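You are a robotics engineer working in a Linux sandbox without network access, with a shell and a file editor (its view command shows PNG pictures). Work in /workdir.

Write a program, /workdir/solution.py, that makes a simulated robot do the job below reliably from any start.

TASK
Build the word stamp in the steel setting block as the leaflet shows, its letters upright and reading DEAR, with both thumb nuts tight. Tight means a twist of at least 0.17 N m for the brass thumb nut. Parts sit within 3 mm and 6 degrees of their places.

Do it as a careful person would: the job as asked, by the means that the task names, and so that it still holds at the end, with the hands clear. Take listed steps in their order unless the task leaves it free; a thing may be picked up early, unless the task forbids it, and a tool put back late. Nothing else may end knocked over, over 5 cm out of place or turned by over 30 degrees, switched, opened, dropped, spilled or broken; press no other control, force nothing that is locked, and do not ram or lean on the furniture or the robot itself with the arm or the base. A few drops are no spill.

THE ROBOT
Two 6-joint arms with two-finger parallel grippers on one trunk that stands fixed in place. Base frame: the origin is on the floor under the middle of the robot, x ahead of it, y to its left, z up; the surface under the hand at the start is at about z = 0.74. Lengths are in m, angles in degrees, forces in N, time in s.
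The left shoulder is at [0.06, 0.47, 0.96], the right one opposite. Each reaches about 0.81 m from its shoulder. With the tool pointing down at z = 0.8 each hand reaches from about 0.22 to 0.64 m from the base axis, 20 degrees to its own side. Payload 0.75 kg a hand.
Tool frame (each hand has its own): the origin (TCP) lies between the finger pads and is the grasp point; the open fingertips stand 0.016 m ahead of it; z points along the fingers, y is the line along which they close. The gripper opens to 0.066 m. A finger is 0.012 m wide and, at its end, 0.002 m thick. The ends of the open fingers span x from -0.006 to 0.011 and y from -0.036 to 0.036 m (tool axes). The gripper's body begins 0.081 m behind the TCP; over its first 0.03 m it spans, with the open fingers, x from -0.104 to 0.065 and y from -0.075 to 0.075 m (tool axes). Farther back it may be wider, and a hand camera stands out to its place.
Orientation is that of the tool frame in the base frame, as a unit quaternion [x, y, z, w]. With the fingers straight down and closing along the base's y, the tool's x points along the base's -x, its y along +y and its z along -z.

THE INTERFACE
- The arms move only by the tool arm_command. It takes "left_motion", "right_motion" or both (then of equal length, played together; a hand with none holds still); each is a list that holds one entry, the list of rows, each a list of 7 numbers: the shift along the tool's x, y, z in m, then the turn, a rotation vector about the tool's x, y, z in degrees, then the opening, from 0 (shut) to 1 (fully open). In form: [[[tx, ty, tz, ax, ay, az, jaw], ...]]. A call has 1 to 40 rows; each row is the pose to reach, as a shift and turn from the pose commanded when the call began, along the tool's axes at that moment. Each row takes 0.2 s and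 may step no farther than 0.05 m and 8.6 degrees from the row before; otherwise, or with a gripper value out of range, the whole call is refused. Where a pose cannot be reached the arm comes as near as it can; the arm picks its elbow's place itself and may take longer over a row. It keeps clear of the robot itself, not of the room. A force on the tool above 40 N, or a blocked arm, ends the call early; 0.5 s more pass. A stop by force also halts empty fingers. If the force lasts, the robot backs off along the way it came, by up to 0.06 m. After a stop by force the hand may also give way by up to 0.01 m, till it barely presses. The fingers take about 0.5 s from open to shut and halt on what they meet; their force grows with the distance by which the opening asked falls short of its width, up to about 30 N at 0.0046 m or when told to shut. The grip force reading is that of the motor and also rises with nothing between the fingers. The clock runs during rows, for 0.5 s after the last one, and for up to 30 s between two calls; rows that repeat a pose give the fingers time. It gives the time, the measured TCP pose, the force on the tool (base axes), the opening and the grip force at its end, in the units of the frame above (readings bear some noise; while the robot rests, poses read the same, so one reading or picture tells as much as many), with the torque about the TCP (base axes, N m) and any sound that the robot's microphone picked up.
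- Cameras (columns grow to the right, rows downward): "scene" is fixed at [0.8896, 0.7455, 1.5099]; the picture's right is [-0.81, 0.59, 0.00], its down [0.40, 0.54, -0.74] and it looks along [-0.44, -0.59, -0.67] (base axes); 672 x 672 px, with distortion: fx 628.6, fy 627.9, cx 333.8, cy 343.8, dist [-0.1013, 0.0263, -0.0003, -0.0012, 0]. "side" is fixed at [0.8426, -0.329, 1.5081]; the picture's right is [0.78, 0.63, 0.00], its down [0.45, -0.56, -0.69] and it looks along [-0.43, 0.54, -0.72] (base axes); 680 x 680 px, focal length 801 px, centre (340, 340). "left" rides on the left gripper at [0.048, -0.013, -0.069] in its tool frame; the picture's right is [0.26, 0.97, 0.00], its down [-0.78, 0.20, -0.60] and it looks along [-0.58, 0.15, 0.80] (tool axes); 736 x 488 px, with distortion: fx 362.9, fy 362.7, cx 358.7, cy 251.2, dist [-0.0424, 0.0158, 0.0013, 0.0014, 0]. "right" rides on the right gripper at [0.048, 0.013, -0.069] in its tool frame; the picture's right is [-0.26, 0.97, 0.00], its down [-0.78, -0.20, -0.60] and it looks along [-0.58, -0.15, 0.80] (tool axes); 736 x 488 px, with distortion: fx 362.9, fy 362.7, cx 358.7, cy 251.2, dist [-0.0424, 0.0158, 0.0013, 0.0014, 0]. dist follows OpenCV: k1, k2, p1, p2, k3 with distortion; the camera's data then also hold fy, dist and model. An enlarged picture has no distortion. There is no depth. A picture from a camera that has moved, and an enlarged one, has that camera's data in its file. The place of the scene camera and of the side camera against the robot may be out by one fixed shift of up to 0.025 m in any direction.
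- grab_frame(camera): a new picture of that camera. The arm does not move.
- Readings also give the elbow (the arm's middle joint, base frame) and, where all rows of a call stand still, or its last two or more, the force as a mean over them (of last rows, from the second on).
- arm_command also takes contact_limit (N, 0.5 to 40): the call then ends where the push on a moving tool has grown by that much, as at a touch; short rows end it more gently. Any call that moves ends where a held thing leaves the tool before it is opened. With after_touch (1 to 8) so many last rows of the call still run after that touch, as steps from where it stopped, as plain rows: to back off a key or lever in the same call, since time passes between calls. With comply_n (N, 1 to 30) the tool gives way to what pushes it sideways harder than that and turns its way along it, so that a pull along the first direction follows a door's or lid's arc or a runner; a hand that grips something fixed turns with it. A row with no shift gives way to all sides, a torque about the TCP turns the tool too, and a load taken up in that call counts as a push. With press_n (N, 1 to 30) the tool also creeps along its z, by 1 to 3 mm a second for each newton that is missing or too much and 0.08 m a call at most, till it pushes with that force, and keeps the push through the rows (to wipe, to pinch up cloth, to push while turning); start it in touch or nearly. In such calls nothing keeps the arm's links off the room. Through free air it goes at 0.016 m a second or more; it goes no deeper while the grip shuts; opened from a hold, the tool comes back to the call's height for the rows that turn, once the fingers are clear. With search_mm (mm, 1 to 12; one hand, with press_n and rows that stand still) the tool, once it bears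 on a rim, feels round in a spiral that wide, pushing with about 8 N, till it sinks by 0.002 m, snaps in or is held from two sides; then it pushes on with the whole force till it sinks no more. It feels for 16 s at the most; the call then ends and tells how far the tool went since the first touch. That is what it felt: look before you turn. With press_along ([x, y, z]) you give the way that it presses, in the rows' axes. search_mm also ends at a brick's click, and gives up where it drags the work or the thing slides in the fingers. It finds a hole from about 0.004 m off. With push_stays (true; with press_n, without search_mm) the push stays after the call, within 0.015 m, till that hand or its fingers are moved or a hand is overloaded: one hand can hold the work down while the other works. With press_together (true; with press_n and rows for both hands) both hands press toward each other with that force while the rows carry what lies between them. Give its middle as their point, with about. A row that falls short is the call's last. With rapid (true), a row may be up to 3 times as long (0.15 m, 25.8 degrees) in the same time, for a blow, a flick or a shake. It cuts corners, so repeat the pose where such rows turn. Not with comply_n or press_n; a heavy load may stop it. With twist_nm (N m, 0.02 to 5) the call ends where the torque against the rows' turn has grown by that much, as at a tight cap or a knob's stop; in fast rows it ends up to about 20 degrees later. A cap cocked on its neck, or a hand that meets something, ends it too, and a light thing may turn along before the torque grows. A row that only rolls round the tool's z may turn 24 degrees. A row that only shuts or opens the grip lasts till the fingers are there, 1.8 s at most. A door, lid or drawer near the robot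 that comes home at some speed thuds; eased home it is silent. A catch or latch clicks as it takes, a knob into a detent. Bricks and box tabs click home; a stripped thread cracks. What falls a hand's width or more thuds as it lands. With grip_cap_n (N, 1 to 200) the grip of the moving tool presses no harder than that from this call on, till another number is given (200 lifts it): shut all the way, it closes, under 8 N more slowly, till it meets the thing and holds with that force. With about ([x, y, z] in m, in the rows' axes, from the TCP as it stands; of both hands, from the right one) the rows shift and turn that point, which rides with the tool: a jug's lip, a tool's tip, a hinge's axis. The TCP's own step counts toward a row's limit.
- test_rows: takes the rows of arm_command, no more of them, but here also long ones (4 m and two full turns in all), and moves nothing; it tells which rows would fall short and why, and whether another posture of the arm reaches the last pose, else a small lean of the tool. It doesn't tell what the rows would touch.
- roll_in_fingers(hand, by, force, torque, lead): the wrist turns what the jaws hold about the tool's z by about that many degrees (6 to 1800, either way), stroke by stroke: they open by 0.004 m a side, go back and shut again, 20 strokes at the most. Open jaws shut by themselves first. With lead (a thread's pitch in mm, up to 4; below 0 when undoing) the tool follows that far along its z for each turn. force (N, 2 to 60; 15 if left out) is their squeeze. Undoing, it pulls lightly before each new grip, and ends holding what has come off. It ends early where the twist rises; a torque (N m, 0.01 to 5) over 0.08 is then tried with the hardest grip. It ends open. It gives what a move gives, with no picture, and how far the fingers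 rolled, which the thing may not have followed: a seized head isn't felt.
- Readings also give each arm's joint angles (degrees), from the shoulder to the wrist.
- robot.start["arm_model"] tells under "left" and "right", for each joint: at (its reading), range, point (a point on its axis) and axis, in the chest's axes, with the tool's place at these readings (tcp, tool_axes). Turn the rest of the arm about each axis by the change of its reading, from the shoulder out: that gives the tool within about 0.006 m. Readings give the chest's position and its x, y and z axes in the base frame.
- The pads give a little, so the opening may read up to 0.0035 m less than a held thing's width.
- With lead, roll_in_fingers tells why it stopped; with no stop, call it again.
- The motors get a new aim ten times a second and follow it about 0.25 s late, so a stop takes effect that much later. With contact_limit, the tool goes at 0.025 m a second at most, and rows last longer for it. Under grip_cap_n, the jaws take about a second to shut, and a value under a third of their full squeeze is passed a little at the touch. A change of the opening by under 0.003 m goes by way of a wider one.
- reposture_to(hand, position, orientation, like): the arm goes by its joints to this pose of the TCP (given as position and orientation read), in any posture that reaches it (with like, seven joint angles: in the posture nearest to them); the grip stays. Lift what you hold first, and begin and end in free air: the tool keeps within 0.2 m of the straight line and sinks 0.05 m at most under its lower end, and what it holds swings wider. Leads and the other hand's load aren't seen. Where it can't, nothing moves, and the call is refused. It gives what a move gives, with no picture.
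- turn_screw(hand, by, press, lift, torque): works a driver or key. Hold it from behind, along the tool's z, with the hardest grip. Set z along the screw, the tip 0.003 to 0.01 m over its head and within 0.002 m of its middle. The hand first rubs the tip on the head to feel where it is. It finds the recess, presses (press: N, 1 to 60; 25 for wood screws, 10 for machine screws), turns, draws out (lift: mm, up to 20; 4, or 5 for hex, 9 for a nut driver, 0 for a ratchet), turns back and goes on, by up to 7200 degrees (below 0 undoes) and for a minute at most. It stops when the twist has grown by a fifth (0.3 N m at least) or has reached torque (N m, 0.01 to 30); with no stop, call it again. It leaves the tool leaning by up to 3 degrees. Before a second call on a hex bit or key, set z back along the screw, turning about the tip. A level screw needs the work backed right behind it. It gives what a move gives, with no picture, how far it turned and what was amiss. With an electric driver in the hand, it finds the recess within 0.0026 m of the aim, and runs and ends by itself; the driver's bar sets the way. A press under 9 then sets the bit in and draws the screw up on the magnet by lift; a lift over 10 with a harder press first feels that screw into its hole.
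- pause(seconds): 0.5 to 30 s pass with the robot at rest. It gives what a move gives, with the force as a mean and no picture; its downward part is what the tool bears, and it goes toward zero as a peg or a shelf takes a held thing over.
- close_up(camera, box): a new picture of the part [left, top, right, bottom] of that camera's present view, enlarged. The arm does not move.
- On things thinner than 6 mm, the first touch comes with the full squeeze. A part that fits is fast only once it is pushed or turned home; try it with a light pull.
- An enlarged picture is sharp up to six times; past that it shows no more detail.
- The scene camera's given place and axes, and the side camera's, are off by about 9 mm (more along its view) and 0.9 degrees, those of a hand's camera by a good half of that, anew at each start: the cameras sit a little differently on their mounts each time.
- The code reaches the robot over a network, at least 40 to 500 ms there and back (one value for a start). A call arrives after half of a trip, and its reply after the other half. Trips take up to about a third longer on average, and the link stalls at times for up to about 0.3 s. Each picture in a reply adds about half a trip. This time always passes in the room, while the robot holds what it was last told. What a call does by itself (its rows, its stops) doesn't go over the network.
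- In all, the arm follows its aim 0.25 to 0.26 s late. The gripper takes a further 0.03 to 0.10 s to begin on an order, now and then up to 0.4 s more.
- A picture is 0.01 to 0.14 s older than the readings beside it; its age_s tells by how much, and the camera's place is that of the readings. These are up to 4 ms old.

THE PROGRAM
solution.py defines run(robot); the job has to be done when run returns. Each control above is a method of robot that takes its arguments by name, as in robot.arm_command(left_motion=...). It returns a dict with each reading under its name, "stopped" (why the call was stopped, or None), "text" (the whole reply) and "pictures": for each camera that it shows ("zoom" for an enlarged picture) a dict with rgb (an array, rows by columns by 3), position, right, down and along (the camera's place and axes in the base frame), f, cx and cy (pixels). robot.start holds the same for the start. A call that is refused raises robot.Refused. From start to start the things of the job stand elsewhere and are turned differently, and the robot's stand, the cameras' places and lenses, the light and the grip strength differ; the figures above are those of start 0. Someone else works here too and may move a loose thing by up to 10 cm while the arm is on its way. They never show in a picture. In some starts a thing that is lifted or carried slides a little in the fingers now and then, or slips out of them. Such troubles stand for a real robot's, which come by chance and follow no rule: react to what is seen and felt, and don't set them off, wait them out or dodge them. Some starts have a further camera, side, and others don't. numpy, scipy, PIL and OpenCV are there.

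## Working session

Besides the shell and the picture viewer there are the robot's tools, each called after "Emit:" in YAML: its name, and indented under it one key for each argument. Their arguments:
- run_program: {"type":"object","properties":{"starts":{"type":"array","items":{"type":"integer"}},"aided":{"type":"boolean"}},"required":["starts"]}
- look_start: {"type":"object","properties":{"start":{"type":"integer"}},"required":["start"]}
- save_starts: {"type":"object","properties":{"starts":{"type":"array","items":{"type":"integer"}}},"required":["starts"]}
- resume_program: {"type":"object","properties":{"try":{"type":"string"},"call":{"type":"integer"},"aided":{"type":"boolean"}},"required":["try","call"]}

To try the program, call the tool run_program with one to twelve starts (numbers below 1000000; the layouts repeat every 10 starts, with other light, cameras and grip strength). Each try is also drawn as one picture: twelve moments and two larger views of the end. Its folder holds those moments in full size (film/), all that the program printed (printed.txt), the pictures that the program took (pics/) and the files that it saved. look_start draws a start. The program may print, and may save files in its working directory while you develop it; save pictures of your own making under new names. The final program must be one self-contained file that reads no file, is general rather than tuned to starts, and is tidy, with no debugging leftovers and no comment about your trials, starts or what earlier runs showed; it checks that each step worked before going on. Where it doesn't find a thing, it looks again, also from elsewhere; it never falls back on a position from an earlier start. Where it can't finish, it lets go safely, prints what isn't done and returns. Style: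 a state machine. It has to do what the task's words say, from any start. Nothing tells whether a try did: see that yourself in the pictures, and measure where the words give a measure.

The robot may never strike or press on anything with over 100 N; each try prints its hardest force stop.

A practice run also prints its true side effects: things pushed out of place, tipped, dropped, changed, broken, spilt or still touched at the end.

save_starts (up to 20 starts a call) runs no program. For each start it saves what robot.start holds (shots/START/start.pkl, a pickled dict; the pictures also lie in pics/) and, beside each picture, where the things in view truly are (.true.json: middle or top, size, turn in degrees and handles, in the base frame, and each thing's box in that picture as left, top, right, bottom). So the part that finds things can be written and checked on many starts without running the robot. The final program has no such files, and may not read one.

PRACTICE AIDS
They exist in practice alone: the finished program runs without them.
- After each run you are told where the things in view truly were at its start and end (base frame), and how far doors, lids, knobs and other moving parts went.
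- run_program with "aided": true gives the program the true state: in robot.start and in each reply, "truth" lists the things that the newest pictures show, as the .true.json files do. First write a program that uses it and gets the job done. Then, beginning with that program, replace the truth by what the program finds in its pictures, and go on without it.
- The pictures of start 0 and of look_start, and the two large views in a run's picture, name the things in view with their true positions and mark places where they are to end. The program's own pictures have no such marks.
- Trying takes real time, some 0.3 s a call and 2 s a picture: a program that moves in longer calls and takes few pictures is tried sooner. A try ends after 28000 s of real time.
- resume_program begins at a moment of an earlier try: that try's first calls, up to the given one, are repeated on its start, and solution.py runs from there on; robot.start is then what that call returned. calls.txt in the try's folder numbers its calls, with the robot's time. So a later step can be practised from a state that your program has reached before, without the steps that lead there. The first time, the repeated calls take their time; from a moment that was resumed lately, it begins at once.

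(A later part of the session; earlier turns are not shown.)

```bash
cd /workdir && cat src/j_job.py src/g_arm.py
```

```text
# ---------------------------------------------------------------- the job

VIEWS = [('left', (0.28, 0.19, 1.04), -15), ('left', (0.27, 0.05, 1.02), -15), ('left', (0.29, -0.05, 0.98), -15),
         ('left', (0.36, 0.1, 1.0), 60), ('right', (0.27, -0.08, 1.0), 15), ('right', (0.36, -0.03, 0.98), -50),
         ('right', (0.33, -0.16, 0.95), 15), ('left', (0.33, 0.02, 0.95), 0), ('left', (0.31, 0.17, 0.95), 0)]
SEATED = spread((0.8, 0.8, 0.7), (1.5, 1.5, 2))
SPARE_GAP = 1.5 * MM
MOST_TRIES, MOST_TROUBLES = 14, 25


class State(enum.Enum):
    RISE, SURVEY, CHOOSE, PICK, SET_DOWN, INSERT, VERIFY, DRAW, SCREW, INSPECT, RECOVER, RETREAT, END = range(13)


class Work(enum.Enum):
    PLACE, RUN_DOWN, SNUG, TIGHTEN = 'put in place', 'run down', 'made snug', 'tightened'


class Job:
    """The state machine. Each state is the method of its name, which returns the next state."""

    def __init__(self, robot):
        self.parts = make_parts()
        self.block, self.frame, self.handle, *self.letters, first, second, self.leaflet = self.parts
        self.nuts = [first, second]
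        self.hands = Hands(robot, self.parts)
        self.eyes = self.hands.eyes
        # One nut alone would lever the plate up, so both go down before either is tightened.
        self.steps = [(part, Work.PLACE) for part in [self.frame] + self.letters + [self.handle]] + [
            (first, Work.PLACE), (first, Work.RUN_DOWN), (second, Work.PLACE), (second, Work.SNUG),
            (first, Work.TIGHTEN), (second, Work.TIGHTEN)]
        self.move = self.way = self.reading = None
        self.tries = self.troubles = self.draws = 0

    @property
    def belief(self):
        return self.hands.belief

    def run(self, state=State.RISE):
        while state is not State.END:
            try:
                state = getattr(self, state.name.lower())()
            except Trouble as trouble:
                print(f'{state.name.lower()}: {trouble}')
                self.troubles += 1
                if state is State.RETREAT:
                    state = State.END
                else:
                    state = State.RECOVER if self.troubles < MOST_TROUBLES else State.RETREAT
        for part, work in self.steps:
            print(f'Not done: the {part} is not {work.value}.')

    def step_done(self):
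        part, work = self.steps.pop(0)
        self.tries = 0
        print(f'The {part} is {work.value}.')

    def rise(self):
        self.hands.rise()
        return State.SURVEY

    # ---- finding the parts

    def missing(self):
        return [part for part in [self.leaflet] + self.parts[:-1]
                if part in self.hands.lost or part not in self.belief.support]

    def views(self):
        """Tool poses to look from: first round the places where parts were lost, then over the whole table."""
        sides = sorted(SIDES, key=lambda side: side in self.hands.parked)
        for part, at in list(self.hands.lost.items()):
            for yaw in (0, 70, -70, 140, -140):
                tool = hanging((*at[:2], 0.93), yaw) @ shift(0.11)
                side = next((side for side in sides if self.hands.room().arm_cost(side, tool) < 3), None)
                if side and part in self.hands.lost:
                    yield side, tool
        for side, at, yaw in VIEWS:
            yield side, hanging(at, yaw)

    def search(self, part):
        """Seeks a part in the last picture; one that was dropped may also have come to rest on the block."""
        if part is self.leaflet:
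            return self.eyes.find(part, ((0.25, 0.55), (0.3, 0.8)), 8)
        if self.eyes.find(part, ZONE):
            return True
        if part not in self.hands.lost or part is self.block:
            return False
        near = around(self.belief.place(self.block)[:, 3], 0.1)
        return any(self.eyes.find(part, near, 3, height, PERCHED) for height in (0.013, 0.024, 0.038))

    def survey(self):
        least = 0 if self.eyes.bare.any() else 2
        for count, (side, tool) in enumerate(self.views()):
            if count >= least and not self.missing():
                break
            self.hands.travel(side, tool)
            self.hands.look(side)
            self.hands.confirm_all(but=self.missing())
            for part in self.missing():
                if self.search(part):
                    self.hands.lost.pop(part, None)
            self.eyes.map_table()
        return State.CHOOSE

    # ---- choosing the next move

    def seats(self, part):
        """What a part goes on, and its places there."""
        if part is self.frame:
            return self.block, [shift(z=POCKET_FLOOR * MM) @ turn('z', yaw) for yaw in (0, 180)]
        if part is self.handle:
            return self.frame, [shift(z=PLATE_SEAT * MM) @ turn('z', yaw) for yaw in (0, 180)]
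        if part in self.letters:
            slot = self.letters.index(part)
            if slot == 0:
                self.reading = turn('z', 180 * (self.belief.place(self.frame)[1, 0] > 0))
            return self.frame, [self.reading @ shift((slot - 1.5) * PITCH * MM, 0, LETTER_SEAT * MM)]
        taken = [self.end_of(nut) for nut in self.nuts if (nut, Work.PLACE) not in self.steps]
        return self.frame, [shift(end * STUD_X * MM, 0, NUT_SEAT * MM) @ turn('z', yaw)
                            for end in (-1, 1) if end not in taken for yaw in range(0, 360, 45)]

    def end_of(self, nut):
        return np.sign(self.belief.between(self.frame, nut)[0][0, 3])

    def picks(self, room, part):
        if self.belief.support[part] in SIDES:
            return [(0.0, self.move.side, self.move.hold)]
        return holds_on(room, part)

    def draw_needed(self):
        """Plans to draw the block nearer, by its frame, if a stud is too far off for a hand to turn its nut."""
        room = self.hands.room(self.eyes.riders(self.block))
        if self.draws > 2 or overreach(room, self.belief.place(self.block)) < 4 * MM:
            return False
        self.way = plan_draw(self.eyes, room, self.block)
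        if self.way is None:
            return False
        room, seat = self.hands.room([self.frame]), self.belief.between(self.block, self.frame)[0]
        picks = [(cost + hold.cost, side, hold) for cost, side, hold in holds_on(room, self.frame)]
        _, side, hold = cheapest_at(room, cheapest(picks), shift(*self.way) @ self.belief.place(self.frame), LEAVE_GAP)
        self.move = Move(self.frame, side, hold, self.block, seat)
        return hold is not None

    def choose(self):
        if not self.steps:
            return State.INSPECT
        part, work = self.steps[0]
        self.tries += 1
        if self.tries > MOST_TRIES:
            return State.RETREAT
        absent = [each for each in self.missing() if each in (part, self.block, self.leaflet)]
        if absent:
            self.tries += 4
            raise Trouble(f'not found: {absent}')
        if part is not self.frame and self.belief.support[part] not in SIDES and self.draw_needed():
            return State.DRAW
        room = self.hands.room(self.eyes.riders(part))
        if work is Work.PLACE:
            move = plan_move(room, part, self.picks(room, part), *self.seats(part), free_spots(self.eyes, room, part))
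        else:
            move = plan_screwing(room, part, self.frame, shift(self.end_of(part) * STUD_X * MM, 0, NUT_SEAT * MM))
        if move is None:
            raise Trouble(f'there is no way to get at the {part}')
        self.move = move
        if work is not Work.PLACE:
            return State.SCREW
        return self.carry() if self.belief.support[part] in SIDES else State.PICK

    # ---- handling

    def carry(self):
        return State.SET_DOWN if self.move.support == TABLE else State.INSERT

    def pick(self):
        if not self.hands.reach(self.move):
            return State.CHOOSE
        self.hands.grasp(self.move)
        return self.carry()

    def set_down(self):
        self.hands.set_down(self.move)
        return State.CHOOSE

    def insert(self):
        move, hands = self.move, self.hands
        hands.travel(move.side, hands.vantage(move))
        hands.check_held(move)
        if not hands.sight_anew(move.side, move.support, least=0.15):
            return State.CHOOSE
        hands.travel(move.side, hands.over_goal(move, move.part.mouth + 0.025))
        depth = (THREAD_LENGTH * (move.part in self.nuts) + 3) * MM
        # Feeling round with a long part that is half in would drag the block, so those are aimed anew first.
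        seeks = (0, 0, 0, 2) if move.part in (self.frame, self.handle) else (2, 2, 2)
        if not any(hands.insert(move, depth, count) for count in seeks):
            self.tries += 2
            raise Trouble(f'the {move.part} does not go in')
        if move.part in self.nuts:
            hands.start_thread(move)
        else:
            hands.release(move, SEATED)
        return State.VERIFY

    def sits(self, part):
        """Whether a part is believed to be in one of its seats."""
        if part in self.nuts:
            x, y, z = self.belief.between(self.frame, part)[0][:3, 3] / MM
            return np.hypot(abs(x) - STUD_X, y) < 2.5 and -2 < z - NUT_SEAT < THREAD_LENGTH + 2.5
        support, seats = self.seats(part)
        offs = [step_of(inv(seat) @ self.belief.between(support, part)[0]) for seat in seats]
        return any(np.abs(off[:3]).max() < 2.4 * MM and np.degrees(np.abs(off[3:]).max()) < 4.5 for off in offs)

    def verify(self):
        part, side = self.move.part, self.move.side
        self.hands.look(side)
        for below in self.belief.stack(part)[:-1]:
            self.hands.track(below)
        if not (self.hands.track(part) or self.eyes.track(part, ASKEW)):
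            self.hands.lose(part)
            raise Trouble(f'the {part} is not where it was left')
        if self.sits(part):
            self.step_done()
        return State.CHOOSE

    def draw(self):
        if self.hands.reach(self.move):
            self.draws += 1
            self.hands.draw(self.move, self.way)
            self.hands.sight_anew(self.move.side, self.frame)
            if not self.sits(self.frame):
                self.steps.insert(0, (self.frame, Work.PLACE))
        return State.CHOOSE

    def screw(self):
        move, hands, work = self.move, self.hands, self.steps[0][1]
        self.belief.seat(move.part, self.frame, raised(move.place, hands.height(move)), ON_STUD)
        if not hands.reach(move):
            return State.CHOOSE
        sector = hands.sector(move)
        hands.run_down(move, sector, SPARE_GAP if work is Work.RUN_DOWN else -np.inf)
        if work is Work.TIGHTEN:
            print(f'The {move.part} takes a twist of {hands.tighten(move, sector):.2f} N m.')
        hands.ease_off(move)
        self.step_done()
        return State.CHOOSE

    # ---- ending

    def inspect(self):
        self.hands.sight_anew(self.move.side, self.move.part)
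        self.steps = [(part, Work.PLACE) for part in [self.frame, self.handle] + self.nuts if not self.sits(part)]
        return State.RETREAT

    def recover(self):
        for side in SIDES:
            if side not in self.hands.parked:
                self.hands.back_off(side)
        return State.SURVEY

    def retreat(self):
        for side in SIDES:
            part = self.hands.held(side)
            if part:
                room, table = self.hands.room(), self.belief.place(TABLE)
                for spot in free_spots(self.eyes, room, part):
                    if room.cost(side, spot, self.move.hold, LEAVE_GAP) < np.inf and self.hands.set_down(
                            Move(part, side, self.move.hold, TABLE, inv(table) @ spot)):
                        break
            self.hands.park(side)
        return State.END


def run(robot):
    Job(robot).run()


# ---------------------------------------------------------------- moving

SAG = np.array([0.0, -1.13, -0.38, 0.0, 0.0, 0.0])
PLAY = np.array([0.12, 0.72, 0.33, 0.09, 0.1, 0.22])
FULL_OPENING = 0.066
ROLL_STIFFNESS = 0.107


class Trouble(Exception):
    """A step didn't work as it should."""


def line(sign, start, end, step=0.02):
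    """Joint angles along the straight way from start to end, with the wrist kept within its range."""
    a, b = tool_at(sign, start)[:3, 3], tool_at(sign, end)[:3, 3]
    count = int(max(np.linalg.norm(b - a) / step, np.abs(end - start).max() / (step * 400))) + 1
    shares = np.arange(1, count) / count
    return [joints_for(sign, pose(tool_at(sign, start + s * (end - start))[:3, :3], a + s * (b - a)))
            for s in shares] + [end]


class Arm:
    """One arm, led joint by joint so that its sag and the play of its friction are made up for."""

    def __init__(self, robot, side):
        self.robot, self.side, self.sign = robot, side, SIDES[side]
        self.way, self.jaw = np.zeros(6), FULL_OPENING
        self.read(robot.start)
        self.lost_aim()
        self.mount = inv(self.tool) @ Picture(robot.start['pictures'][side]).given

    def read(self, reply):
        side = self.side
        self.reply = reply
        self.tool = pose(Rotation.from_quat(reply[side + '_orientation']).as_matrix(), reply[side + '_position'])
        self.q = joints_for(self.sign, self.tool)
        self.opening = reply[side + '_gripper_width']
        self.push = reply.get(side + '_mean force', reply[side + '_ft_force'])[2]
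        self.torque = -np.dot(reply[side + '_wrist_torque'], self.tool[:3, 2])

    def call(self, control, **arguments):
        try:
            self.read(getattr(self.robot, control)(**arguments))
        except self.robot.Refused as refusal:
            raise Trouble(f'{control} was refused: {refusal}')
        return self.reply

    def rows(self, steps, **options):
        """Plays rows given as poses from the present aim; tells why they were stopped, if they were."""
        jaw = float(np.clip(self.jaw / FULL_OPENING, 0, 1))
        rows = [[*step[:3].tolist(), *np.degrees(step[3:]).tolist(), jaw] for step in steps]
        return self.call('arm_command', **{self.side + '_motion': [rows]}, **options)['stopped']

    def anchor(self, q):
        """Goes to joint angles q through free air, after which the aim is known exactly."""
        tool = tool_at(self.sign, q + SAG)
        self.call('reposture_to', hand=self.side, position=tool[:3, 3].tolist(),
                  orientation=Rotation.from_matrix(tool[:3, :3]).as_quat().tolist(),
                  like=np.insert(q, 2, 0.0).tolist())
        self.aim, self.sag, self.anchored = q + SAG, SAG.copy(), True
        self.way = np.sign(self.aim - self.sag - self.q)

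    def lost_aim(self):
        """After the robot has moved its aim by itself, it lies about where the arm rests."""
        self.aim, self.sag, self.anchored = self.q + SAG + self.way * PLAY, SAG.copy(), False

    def visit(self, aims):
        """Plays one row for each of these nearby aims; tells why it was stopped, if it was."""
        back = inv(tool_at(self.sign, self.aim))
        before, stopped = self.q, self.rows([step_of(back @ tool_at(self.sign, aim)) for aim in aims])
        self.aim = aims[-1]
        self.way = np.where(np.abs(self.q - before) > 0.15, np.sign(self.q - before), self.way)
        if stopped:
            self.lost_aim()
        return stopped

    def trim(self, change):
        """Turns the wrist's three joints a little. They stick in small moves, so they are shaken loose first."""
        wanted, aim = self.q[3:] + change, self.aim.copy()
        moved = np.abs(change) > (0.07, 0.07, 0.25)
        aim[3:] = np.where(moved, wanted, self.q[3:]) + self.sag[3:]
        shaken = aim - np.r_[0, 0, 0, 1.0 * moved]
        stopped = self.visit([shaken, shaken, aim, aim])
        self.sag[3:] += 0.5 * moved * np.clip(wanted - self.q[3:], -0.5, 0.5)
        return stopped

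    def sink(self, drop, straight):
        """Lowers the aim by the shoulder alone, or straight down with the wrist's help."""
        rates, change = jacobian(self.sign, self.q), np.zeros(6)
        joints, axes = ([1, 3, 4], [0, 1, 2]) if straight else ([1], [2])
        change[joints] = np.degrees(np.linalg.solve(rates[axes][:, joints], -drop * UP[axes]))
        return self.visit([self.aim + change * share for share in (0.5, 1, 1, 1)])

    def seek(self, down):
        """Presses along down (tool axes) and feels round for the hole that the held part is to sink into."""
        self.rows([np.zeros(6)] * 5, press_n=6, search_mm=3, press_along=down.tolist())
        self.lost_aim()

    def roll(self, q, angle):
        """Turns the last joint to angle with the others aimed at q. A roll shakes them free of their friction."""
        angles = np.linspace(self.aim[5], angle, int(abs(angle - self.aim[5]) / 22) + 2)
        aims = [np.r_[q[:5] + self.sag[:5], each] for each in angles]
        return self.visit(aims + aims[-1:] * 2)

    def note_sag(self):
        """After a free roll the joints rest at their aim less their sag."""
        self.sag[:5] += 0.5 * np.clip(self.aim - self.q - self.sag, -0.5, 0.5)[:5]

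    def twist(self):
        """How hard (N m) the hand turns clockwise, from how far its last joint lags."""
        return self.sign * (self.q[5] - self.aim[5]) * ROLL_STIFFNESS

    def follow(self, path, free=True):
        """Leads the arm along a path of joint readings; tells why it was stopped, if it was."""
        aims, turning_point = [self.aim], self.q.copy()
        led = np.zeros(6, bool)
        for q in path:
            moved = np.abs(q - turning_point) > 0.03
            self.way = np.where(moved, np.sign(q - turning_point), self.way)
            turning_point = np.where(moved, q, turning_point)
            led |= moved
            aims += line(self.sign, aims[-1], np.where(led, q + self.sag + self.way * PLAY, self.aim), 0.04)
        aims = [self.aim] + self.paced(aims) + [aims[-1]] * 2
        while len(aims) > 1:
            back = inv(tool_at(self.sign, aims[0]))
            steps = [step_of(back @ tool_at(self.sign, aim)) for aim in aims[1:41]]
            count = next((i for i, step in enumerate(steps) if np.linalg.norm(step[3:]) > 2.8), len(steps))
            stopped = self.rows(steps[:count])
            aims = aims[count:]
            self.aim = aims[0]
            if stopped:
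                self.lost_aim()
                return stopped
        self.sag += 0.7 * free * led * np.clip(self.aim - self.q - self.sag - self.way * PLAY, -1, 1)
        return None

    def paced(self, aims):
        """The aims as rows of an even pace that starts and ends gently."""
        tools = [tool_at(self.sign, aim) for aim in aims]
        steps = [step_of(inv(a) @ b) for a, b in zip(tools, tools[1:])]
        costs = [max(np.linalg.norm(s[:3]) / 0.035, np.degrees(np.linalg.norm(s[3:])) / 7.5) + 1e-6 for s in steps]
        marks = np.r_[0, np.cumsum(costs)]
        times = np.linspace(0, 1, int(1.3 * marks[-1] + 1.5 * np.sqrt(marks[-1])) + 2)[1:]
        along = marks[-1] * (0.5 * times + 0.5 * times ** 2 * (3 - 2 * times))
        return list(np.array([np.interp(along, marks, joint) for joint in np.array(aims).T]).T)

    def grip(self, opening, force=200):
        self.jaw = min(opening, FULL_OPENING)
        self.rows([np.zeros(6)] * 3, grip_cap_n=force)

    def picture(self):
        picture = Picture(self.robot.grab_frame(camera=self.side)['pictures'][self.side])
        self.tool = picture.given @ inv(self.mount)
        self.q = joints_for(self.sign, self.tool)
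        return picture
```

Emit:
resume_program:
  try: "024_start30"
  call: 319

```text
start 30: the program crashed; ended at 613 s after 2 calls; force stops 0; side effects: stamp nut2 is still touched; picture: runs/031_start30/film.png
truly, at the start (base frame, m): steel setting block middle [0.481, 0.105, 0.748], turned -102.0 degrees; letter frame middle [0.368, 0.099, 0.765], turned 87.0 degrees; letter block middle [0.478, 0.227, 0.756], turned -171.0 degrees; letter block middle [0.331, -0.166, 0.756], turned -86.0 degrees; letter block middle [0.314, 0.216, 0.756], turned 6.0 degrees; letter block middle [0.297, -0.02, 0.756], turned -150.0 degrees; red stamp handle middle [0.493, -0.062, 0.768], turned 17.0 degrees; brass thumb nut middle [0.442, -0.136, 0.747], turned -88.0 degrees; brass thumb nut middle [0.289, 0.085, 0.747], turned -176.0 degrees; teal cipher disc middle [0.39, -0.205, 0.746], turned 12.0 degrees; white end cap middle [0.315, -0.215, 0.75], turned 90.0 degrees; yellow cipher disc middle [0.47, -0.205, 0.746], turned 137.0 degrees; pencil middle [0.621, -0.04, 0.827], turned 91.0 degrees; colored pencil middle [0.621, -0.031, 0.826], turned 90.0 degrees; colored pencil middle [0.621, -0.023, 0.827], turned 89.0 degrees; red cipher disc middle [0.39, -0.285, 0.746], turned -176.0 degrees
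truly, at the end (base frame, m): steel setting block middle [0.48, 0.106, 0.748], turned -100.0 degrees; letter frame middle [0.48, 0.107, 0.776], turned 80.0 degrees; letter block middle [0.486, 0.138, 0.763], turned -100.0 degrees; letter block middle [0.482, 0.117, 0.764], turned -100.0 degrees; letter block middle [0.478, 0.096, 0.764], turned -100.0 degrees; letter block middle [0.475, 0.075, 0.764], turned -99.0 degrees; red stamp handle middle [0.48, 0.107, 0.808], turned 80.0 degrees; brass thumb nut middle [0.442, -0.136, 0.747], turned -88.0 degrees; brass thumb nut middle [0.489, 0.16, 0.802], turned -170.0 degrees; used-up tape core middle [0.545, 0.22, 0.749], turned 90.0 degrees; black pen middle [0.632, 0.146, 0.745], turned 22.0 degrees; tape spool middle [0.617, 0.061, 0.784], turned 160.0 degrees; tape roll middle [0.621, 0.06, 0.783], turned 160.0 degrees; tape dispenser middle [0.618, 0.061, 0.768], turned 160.0 degrees; pen cap middle [0.654, 0.091, 0.745], turned 22.0 degrees; ink pad lid middle [0.571, 0.31, 0.743], turned to 178.0 degrees (shut 0.0, open 178.0)
truly, parts that move: ink pad lid turns from 0 (shut) to 178 (open) degrees: 178 at the start, 178 to 178 on the way, 178 at the end
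Traceback (most recent call last):
  File "solution.py", line 2143, in run
    try: _run(robot)
         ~~~~^^^^^^^
  File "solution.py", line 2150, in _run
    job.hands.start_thread(job.move)
    ~~~~~~~~~~~~~~~~~~~~~~^^^^^^^^^^
  File "solution.py", line 1713, in start_thread
    self.roll(move, self.level(move), first)
    ~~~~~~~~~^^^^^^^^^^^^^^^^^^^^^^^^^^^^^^^
  File "solution.py", line 2054, in g
    r=f(self,*a,**k)
  File "solution.py", line 1677, in roll
    raise Trouble(f'the hand was pushed off the {move.part}')
<run_path>.Trouble: the hand was pushed off the first nut
```

```bash
cd /workdir && cat runs/031_start30/log.txt; cat runs/031_start30/calls.txt | tail -5 | cut -c1-600; echo; tail -40 runs/024_start30/log.txt | cut -c1-220
```

```text
  look v320 left
      sector [115.33  85.33]
   #321 t612 l arm_ xyz [485.9 150.9 815.1] F [ 3.7  -3.95  1.02] w 19.8 g 33 
!! TROUBLE the hand was pushed off the first nut
317 596.0 s arm_command
318 597.3 s arm_command
319 610.0 s arm_command
320 610.2 s grab_frame
321 612.5 s arm_command

   #322 t732 l arm_ xyz [491.6 154.5 799.2] F [ 2.27 -1.53  0.05] w 31.2 g 2 
   #323 t734 l arm_ xyz [491.4 155.2 849.2] F [ 0.66 -1.04 -2.72] w 31.0 g 0 
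   #324 t735 l arm_ xyz [492.3 154.2 853. ] F [ 0.19  0.   -2.55] w 66.0 g 0 
   #325 t736 l repo xyz [492.5 154.  853.2] F [ 1.4 -0.3 -0.2] w 66.0 g 0 
== VERIFY first nut at 325 cpu 86
  look v326 left 
     sight setting block ok 0.88/0.60 paint moved [-0.4   0.03  0.22 -0.   -0.04 -0.41]
      -> setting block on table [483.54 107.25  -0.     0.01  -0.06  78.2 ] chi 8
     sight frame NO 0.98/0.36 nopaint moved [ 0.38 -0.01  0.36  0.37  1.56 -0.34]
     sight first nut ok 0.86/1.00 paint moved [-3.29 -2.94  2.56  0.48 -3.12  0.02]
      surprise first nut 32
      -> first nut on frame [ 53.64  -0.2   39.32   4.59   0.1  166.04] chi 32
== CHOOSE first nut at 326 cpu 86
  move second nut right hold [-0.   0.  20.5  0.   0. ] -> table [320. -20.   0.   0.   0.   0.]
== PICK second nut at 326 cpu 87
   #327 t747 l arm_ xyz [ 277.9  303.5 1104.2] F [ 3.2 -2.8  1.2] w 66.0 g 0 
   #328 t748 l arm_ xyz [ 261.2  357.5 1102.9] F [ 2.5  -1.46  1.6 ] w 66.0 g 0 
   #329 t753 r arm_ xyz [ 437.5 -139.5  818.5] F [-4.12 -3.42  0.36] w 66.0 g 0 
  look v330 right 
     sight second nut ok 0.81/1.00 paint moved [-0.1  -0.21  0.05 -0.   -0.05  0.03]
      -> second nut on table [ 444.29 -133.51   -0.05   -0.01   -0.     -0.1 ] chi 0
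   #331 t756 r arm_ xyz [ 440.3 -138.6  781.5] F [1.09 0.77 1.69] w 37.2 g 0 
  look v332 right 
     sight second nut ok 0.78/1.00 paint moved [-0.13 -0.05 -0.08  0.02 -0.01  0.01]
      -> second nut on table [ 444.28 -133.52   -0.05   -0.01   -0.     -0.1 ] chi 0
   #333 t758 r arm_ xyz [ 439.6 -139.8  764.9] F [-1.75 -1.09  1.21] w 37.2 g 0 
      off right [ 1.3   1.11 -2.99] [ 0.26 -0.42  0.05]
      trim [ 0.05 -0.82 -0.13]
   #334 t759 r arm_ xyz [ 442.8 -137.6  763.5] F [ 1.2  1.2 -0.1] w 37.2 g 0 
      off right [-1.69 -1.29 -1.62] [-0.55  0.38  0.23]
      centred [-1.21 -0.89]
      off right [-1.69 -1.29 -1.62] [-0.55  0.38  0.23]
   #335 t760 r arm_ xyz [ 442.4 -138.   763.3] F [0.35 0.54 0.61] w 37.2 g 0 
      off right [-1.32 -0.86 -1.42] [-0.44  0.27  0.23]
   #336 t762 r arm_ xyz [ 442.2 -138.4  762.6] F [0.8  1.1  1.39] w 37.2 g 0 
      off right [-1.1  -0.46 -0.72] [-0.44  0.26  0.22]
   #337 t763 r arm_ xyz [ 442.  -138.6  762.4] F [-0.33 -0.2   1.02] w 24.1 g 34 
== SET_DOWN second nut at 337 cpu 89
   #338 t766 r arm_ xyz [369.2 -68.3 796.4] F [ 4.5  3.9 -0.3] w 0.1 g 25 stopped in row 11 (right hand): the held thing left the tool; the commanded pose is now the measured one
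!! TROUBLE the right arm was stopped: stopped in row 11 (right hand): the held thing left the tool; the commanded pose is now the measured one
```

```bash
cd /workdir && cat src/h_plan.py src/e_belief.py
```

```text
# ---------------------------------------------------------------- planning

REACH, STUD_REACH, EASY_REACH = 0.6, 0.592, 0.585
CLUTTER_Z = TABLE_Z + 0.04
FAR_X, FAR_Z = 0.585, 0.935
PICK_GAP, LEAVE_GAP, STROKE_GAP = 6 * MM, 3 * MM, 4 * MM
RELAY_COST = 1.5
LONGEST_DRAW = 0.039


def skin(solid, spacing):
    """Points all over the surface of a convex body."""
    points = []
    for a, b, c in solid.points[ConvexHull(solid.points).simplices]:
        count = int(np.linalg.norm([b - a, c - b, a - c], axis=1).max() / spacing) + 1
        points += [a + ((b - a) * i + (c - a) * j) / count for i in range(count + 1) for j in range(count + 1 - i)]
    points = np.array(points)
    return np.vstack([solid.points, points[np.unique(np.round(points / spacing), axis=0, return_index=True)[1]]])


FINGERS = np.vstack([skin(solid, spacing * MM) for solid, spacing in zip(fingers_shape(MM).solids, (5, 9, 5, 9))])
BULK = np.vstack([skin(solid, 16 * MM) for solid in (
    box(-34, 28, -75, 75, -111, -81), box(-27, 29, -55, 55, -81, -62), box(-115, -34, -28, 28, -150, -90),
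    box(28, 72, -40, 40, -111, -58), drum(0, (-240, 40), (-111, 40)))])


class Move:
    """One piece of handling: a part, the hand and its hold, and the place on a support where it is to go."""

    def __init__(self, part, side, hold, support, place):
        self.part, self.side, self.hold, self.support, self.place = part, side, hold, support, place


class Room:
    """Tells where a hand may be, among the known things other than the ones left out."""

    def __init__(self, belief, parts, but=()):
        self.belief, self.bodies = belief, []
        for part in parts:
            if part not in but and belief.knows(part):
                back = inv(belief.place(part))
                self.bodies += [(solid, back, part.berth) for solid in part.bulk]

    def gap(self, points):
        """How far the points keep from the things; more than 0.03 m counts as far."""
        least, middle = 1.0, points.mean(axis=0)
        radius = np.linalg.norm(points - middle, axis=1).max() + 0.03
        for solid, back, berth in self.bodies:
            if solid.distance(apply(back, middle)) < radius:
                local = apply(back, points)
                near = np.all((local > solid.low - 0.03) & (local < solid.high + 0.03), axis=1)
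                if near.any():
                    least = min(least, solid.distance(local[near]).min() - berth)
        return least

    def stretch(self, side, tool):
        """How far the wrist is from the shoulder at this tool pose."""
        return np.linalg.norm(apply(tool, (0, 0, -HAND)) - apply(self.belief.stand(side), shoulder_of(SIDES[side])))

    def arm_cost(self, side, tool):
        """How awkward this tool pose is for the arm and the body of the hand; inf where it can't be."""
        far, bulk = self.stretch(side, tool), apply(tool, BULK)
        if far > REACH or bulk[:, 2].min() < CLUTTER_Z - 0.012:
            return np.inf
        q = self.belief.readings_for(side, tool)
        if np.any(q < LIMITS[:, 0] + 6) or np.any(q > LIMITS[:, 1] - 6) or q[4] < 15:
            return np.inf
        _, elbow, wrist, _ = links(SIDES[side], q)
        gap = min(self.gap(bulk), self.gap(np.linspace(elbow[:3, 3], wrist[:3, 3], 12) - 0.04 * UP))
        if gap < 4 * MM:
            return np.inf
        beyond = max(0.0, bulk[bulk[:, 2] < FAR_Z, 0].max(initial=0) - FAR_X)
        return (100 * max(0.0, far - EASY_REACH) + 80 * max(0.0, 0.016 - gap) + (150 * beyond) ** 2
                + angle_between(tool[:3, 2], -UP) ** 2 / 800)

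    def finger_gap(self, tool, opening):
        points = FINGERS.copy()
        points[:, 1] += np.sign(points[:, 1]) * opening / 2
        return self.gap(apply(tool, points))

    def cost(self, side, at, hold, gap):
        """How awkward it is to have a hold on a part at this pose, with the fingers gap away from it."""
        tool = at @ hold.tool
        cost = self.arm_cost(side, tool)
        if cost == np.inf:
            return cost
        free = self.finger_gap(shift(z=2.5 * MM) @ tool, min(hold.width + 2 * gap, FULL_OPENING))
        return np.inf if free < 0 else cost + 200 * max(0.0, 3 * MM - free)

    def passes(self, side, path, opening, load):
        """Whether the hand and its load (points in the tool frame) get along a path of joint readings."""
        for q in path:
            tool = self.belief.tool(side, q)
            bulk = apply(tool, BULK)
            if self.gap(bulk) < 4 * MM or self.finger_gap(tool, opening) < 8 * MM:
                return False
            if np.any((bulk[:, 0] > FAR_X + 0.015) & (bulk[:, 2] < FAR_Z)):
                return False
            if len(load) and self.gap(apply(tool, load)) < 8 * MM:
                return False
        return True

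    def sector(self, side, tool):
        """The last joint's angles at which a clockwise stroke through this tool pose may begin and end."""
        q, ends = self.belief.readings_for(side, tool), []
        for step in (10 * SIDES[side], -10 * SIDES[side]):
            angle = q[5]
            while abs(angle + step) < 163 and self.arm_cost(side, self.belief.tool(side, np.r_[q[:5], angle + step])) < 4:
                angle += step
            ends.append(angle)
        return ends


def cheapest(options):
    """Of options (cost, ...) the possible ones, the cheapest first."""
    return sorted((option for option in options if option[0] < np.inf), key=lambda option: option[0])


def cheapest_at(room, options, at, gap):
    """The cheapest of options (cost, side, hold) once the part stands at this pose."""
    best = np.inf, None, None
    for cost, side, hold in options[:40]:
        if cost < best[0]:
            best = min(best, (cost + room.cost(side, at, hold, gap), side, hold), key=lambda option: option[0])
    return best


def holds_on(room, part):
    """The ways (cost, side, hold) to take a part where it stands, the cheapest first."""
    place = room.belief.place(part)
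    return cheapest((hold.cost + room.cost(side, place, hold, PICK_GAP), side, hold)
                    for side, hold in itertools.product(SIDES, part.holds))


def plan_move(room, part, picks, support, seats, spots):
    """The next move that brings a part to one of its seats on support, or to a spot from where it can go on."""
    under = room.belief.place(support)
    ends = {(side, hold): min(((room.cost(side, under @ seat, hold, LEAVE_GAP), seat) for seat in seats),
                              key=lambda option: option[0])
            for side, hold in itertools.product(SIDES, part.holds) if hold.final}
    best, move = np.inf, None
    for cost, side, hold in picks:
        if hold.final and cost + ends[side, hold][0] < best:
            best, move = cost + ends[side, hold][0], Move(part, side, hold, support, ends[side, hold][1])
    lasts = cheapest((hold.cost + cost, side, hold) for (side, hold), (cost, _) in ends.items())
    if not picks or not lasts:
        return None
    for spot in spots:
        if RELAY_COST + picks[0][0] + lasts[0][0] > best - 0.05:
            break
        cost, side, hold = cheapest_at(room, picks, spot, LEAVE_GAP)
        if RELAY_COST + cost + lasts[0][0] < best:
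            cost += RELAY_COST + cheapest_at(room, lasts, spot, PICK_GAP)[0]
            if cost < best:
                best, move = cost, Move(part, side, hold, TABLE, inv(room.belief.place(TABLE)) @ spot)
    return move


def plan_screwing(room, nut, frame, seat):
    """The hand and hold that give the longest strokes on a nut that is on its stud."""
    place, options = room.belief.place(frame) @ seat, []
    for side, hold in itertools.product(SIDES, nut.holds):
        cost = room.cost(side, place, hold, PICK_GAP) if hold.final else np.inf
        if cost < 4:
            options.append((cost + 300 / (np.ptp(room.sector(side, place @ hold.tool)) + 10), side, hold))
    return next((Move(nut, side, hold, frame, seat) for _, side, hold in cheapest(options)), None)


def overreach(room, block):
    """With the block at this pose, by how much the farther stud lies beyond the reach of both hands."""
    top = (POCKET_FLOOR + NUT_SEAT + FINGERTIP + NUT_TOP / 2) * MM
    tools = [hanging(apply(block, (end * STUD_X * MM, 0, top)), 0) for end in (-1, 1)]
    return max(min(room.stretch(side, tool) for side in SIDES) for tool in tools) - STUD_REACH


def plan_draw(eyes, room, block):
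    """The shortest shift over the bare table that brings the block's studs within reach, or None."""
    place, options = room.belief.place(block), []
    rim = apply(place, [np.add(a, share * np.subtract(b, a)) * MM
                        for a, b in rectangle(160, 62, 8) for share in np.linspace(0, 1, 20)])
    for yaw in np.radians(np.arange(90, 271, 7.5)):
        heading = np.array([np.cos(yaw), np.sin(yaw), 0])
        for length in np.arange(0.008, 0.12, 0.002):
            left = overreach(room, shift(*length * heading) @ place)
            if left < 0 or (length > LONGEST_DRAW and left < 3 * MM):
                swept = np.vstack([rim + heading * way for way in np.linspace(4 * MM, length + 4 * MM, 8)])
                if room.gap(swept) > 3 * MM:
                    options.append((length + 0.1 * np.mean(~eyes.at_cells(eyes.bare, swept)), length * heading))
                break
    return next((way for _, way in cheapest(options)), None)


def free_spots(eyes, room, part):
    """Poses on the bare table, in reach of both hands where possible, at which the part has room."""
    space = cv2.distanceTransform(np.pad(eyes.bare, 1).astype(np.uint8), cv2.DIST_L2, 5)[1:-1, 1:-1] * CELL
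    length, width = np.ptp(part.look.corners[:, :2], axis=0)
    spine = np.linspace(-1, 1, 7)[:, None] * (max(length - width, 0) / 2, 0, 0)
    xs, ys = np.meshgrid(np.arange(0.28, 0.5, 0.02), np.arange(-0.12, 0.3, 0.02))
    places = sorted(zip(xs.ravel(), ys.ravel()), key=lambda at: np.hypot(at[0] - 0.33, at[1]))
    table, taken = room.belief.place(TABLE)[2, 3], []
    for x, y in places:
        if len(taken) >= 12 or any(np.hypot(x - a, y - b) < 0.03 for a, b in taken):
            continue
        for yaw in np.arange(0, max(part.look.period, 90), 30):
            spot = shift(x, y, table) @ turn('z', yaw)
            if (eyes.at_cells(space, apply(spot, spine)).min() > width / 2 + 0.012
                    and room.gap(apply(spot, np.vstack([part.look.corners, spine]))) > 0.015):
                taken += [(x, y)] * ((x, y) not in taken)
                yield spot


# ---------------------------------------------------------------- what is known

TABLE_Z = 0.74
TABLE = 'table'
JOINT_DOUBT = np.array([0.7, 0.6, 0.6, 3.0, 3.0, 4.5])
STAND_DOUBT = spread((5, 5, 3), (0.35, 0.35, 0))
WANDER = spread(0.5, 0.12)
ON_TABLE, PERCHED = spread((40, 40, 0.1), (0.1, 0.1, 20)), spread((40, 40, 6), (8, 8, 20))


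class Belief:
    """A Kalman filter over the arms' stands and joint offsets, the hand cameras' mounts and the parts' poses.

    Each arm also has a small pose error, its wander, that fades as the arm moves on. A part rests on
    the table, on another part or in a hand (named by its side), and its pose is kept relative to that.
    """

    def __init__(self, parts):
        keys = list(itertools.product(SIDES, ('stand', 'joints', 'mount', 'wander'))) + [TABLE] + list(parts)
        self.slot = {key: slice(6 * i, 6 * i + 6) for i, key in enumerate(keys)}
        self.x = np.zeros(6 * len(keys))
        self.cov = np.zeros((len(self.x), len(self.x)))
        self.support, self.base, self.joints = {}, {}, {}
        self.reset(TABLE, spread((0, 0, 2), 0))
        for side in SIDES:
            self.reset((side, 'stand'), STAND_DOUBT)
            self.reset((side, 'joints'), np.diag(np.radians(JOINT_DOUBT) ** 2))
            self.reset((side, 'mount'), spread(5, 0.45))
            self.reset((side, 'wander'), WANDER)

    def copy(self):
        twin = copy.copy(self)
        for name in ('x', 'cov', 'support', 'base', 'joints'):
            setattr(twin, name, getattr(self, name).copy())
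        return twin

    def reset(self, key, cov):
        slot = self.slot[key]
        self.x[slot] = self.cov[slot] = self.cov[:, slot] = 0
        self.cov[slot, slot] = cov

    def loosen(self, key, cov):
        self.cov[self.slot[key], self.slot[key]] += cov

    def seat(self, part, support, place, cov):
        """From now on the part rests on support, at place in its frame."""
        self.support[part], self.base[part] = support, place
        self.reset(part, cov)

    def forget(self, part):
        self.support.pop(part, None)

    def knows(self, part):
        return part == TABLE or part in SIDES or (part in self.support and self.knows(self.support[part]))

    def stack(self, part):
        """The part and all that it rests on, from the table up."""
        return self.stack(self.support[part]) + [part] if part in self.support else []

    def nudge(self, part, place, cov):
        """The part has been moved to this pose in the base frame, give or take cov."""
        self.base[part] = inv(self.place(self.support[part])) @ place @ inv(pose_of(self.x[self.slot[part]]))
        self.loosen(part, cov)

    def arm_at(self, side, q):
        """Takes note of an arm's joint readings."""
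        if side in self.joints:
            way = step_of(inv(tool_at(SIDES[side], self.joints[side])) @ tool_at(SIDES[side], q))
            kept = np.exp(-(np.linalg.norm(way[:3]) + 0.1 * np.linalg.norm(way[3:])) / 0.15)
            slot = self.slot[side, 'wander']
            self.x[slot] *= kept
            self.cov[slot] *= kept
            self.cov[:, slot] *= kept
            self.cov[slot, slot] += WANDER * (1 - kept ** 2)
        self.joints[side] = q

    def stand(self, side):
        shoulder = shift(*shoulder_of(SIDES[side]))
        return shoulder @ pose_of(self.x[self.slot[side, 'stand']]) @ inv(shoulder)

    def tool(self, side, q):
        """Where the tool truly is at joint readings q."""
        tool = self.stand(side) @ tool_at(SIDES[side], q + np.degrees(self.x[self.slot[side, 'joints']]))
        wander = self.x[self.slot[side, 'wander']]
        return pose(rotation(wander[3:]) @ tool[:3, :3], tool[:3, 3] + wander[:3])

    def readings_for(self, side, tool):
        """The joint readings at which the tool truly has this pose."""
        wander = self.x[self.slot[side, 'wander']]
        plain = inv(self.stand(side)) @ pose(rotation(-wander[3:]) @ tool[:3, :3], tool[:3, 3] - wander[:3])
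        return joints_for(SIDES[side], plain) - np.degrees(self.x[self.slot[side, 'joints']])

    def locate(self, key):
        """The pose in the base frame of a hand, a camera, the table or a part, and its rates by the state."""
        if key in SIDES:
            place = self.tool(key, self.joints[key])
            rates, carry = np.zeros((6, len(self.x))), adjoint(shift(*place[:3, 3]))
            true_q = self.joints[key] + np.degrees(self.x[self.slot[key, 'joints']])
            rates[:, self.slot[key, 'stand']] = adjoint(shift(*shoulder_of(SIDES[key])))
            rates[:, self.slot[key, 'joints']] = carry @ jacobian(SIDES[key], true_q)
            rates[:, self.slot[key, 'wander']] = carry
            return place, rates
        if key == TABLE:
            under, rates = shift(z=TABLE_Z), np.zeros((6, len(self.x)))
        else:
            under, rates = self.locate(self.support[key])
            under = under @ self.base[key]
        step = self.x[self.slot[key]]
        rates[:, self.slot[key]] = adjoint(under @ shift(*step[:3]))
        return under @ pose_of(step), rates

    def place(self, key):
        return self.locate(key)[0]

    def between(self, a, b):
        """The pose of b in the frame of a, and the rates of its small moves in its own frame."""
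        (first, first_rates), (second, second_rates) = self.locate(a), self.locate(b)
        return inv(first) @ second, adjoint(inv(second)) @ (second_rates - first_rates)

    def expect(self, a, b):
        place, rates = self.between(a, b)
        return place, rates @ self.cov @ rates.T

    def learn(self, camera, key, sight, size):
        """Takes in a sight of a thing of this size; tells how surprising it was (chi squared)."""
        eye = inv(sight.place)[:3, 3]
        floor = spread(0.1, np.degrees(0.2 * MM / size))
        floor[:3, :3] += np.outer(eye, eye) * (0.12 * MM / size) ** 2
        soften = np.linalg.inv(np.eye(6) + sight.info @ floor)
        info, pull = soften @ sight.info, soften @ sight.pull
        prior = self.x.copy()
        for _ in range(4):
            place, rates = self.between(camera, key)
            off = step_of(inv(sight.place) @ place) + rates @ (prior - self.x)
            cov = rates @ self.cov @ rates.T
            share = np.linalg.inv(np.eye(6) + info @ cov)
            ask = share @ (pull - info @ off)
            self.x = prior + self.cov @ rates.T @ ask
        gain = self.cov @ rates.T
        self.cov = self.cov - gain @ share @ info @ gain.T
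        self.cov = (self.cov + self.cov.T) / 2
        return ask @ (cov + np.linalg.inv(info + np.eye(6))) @ ask
```

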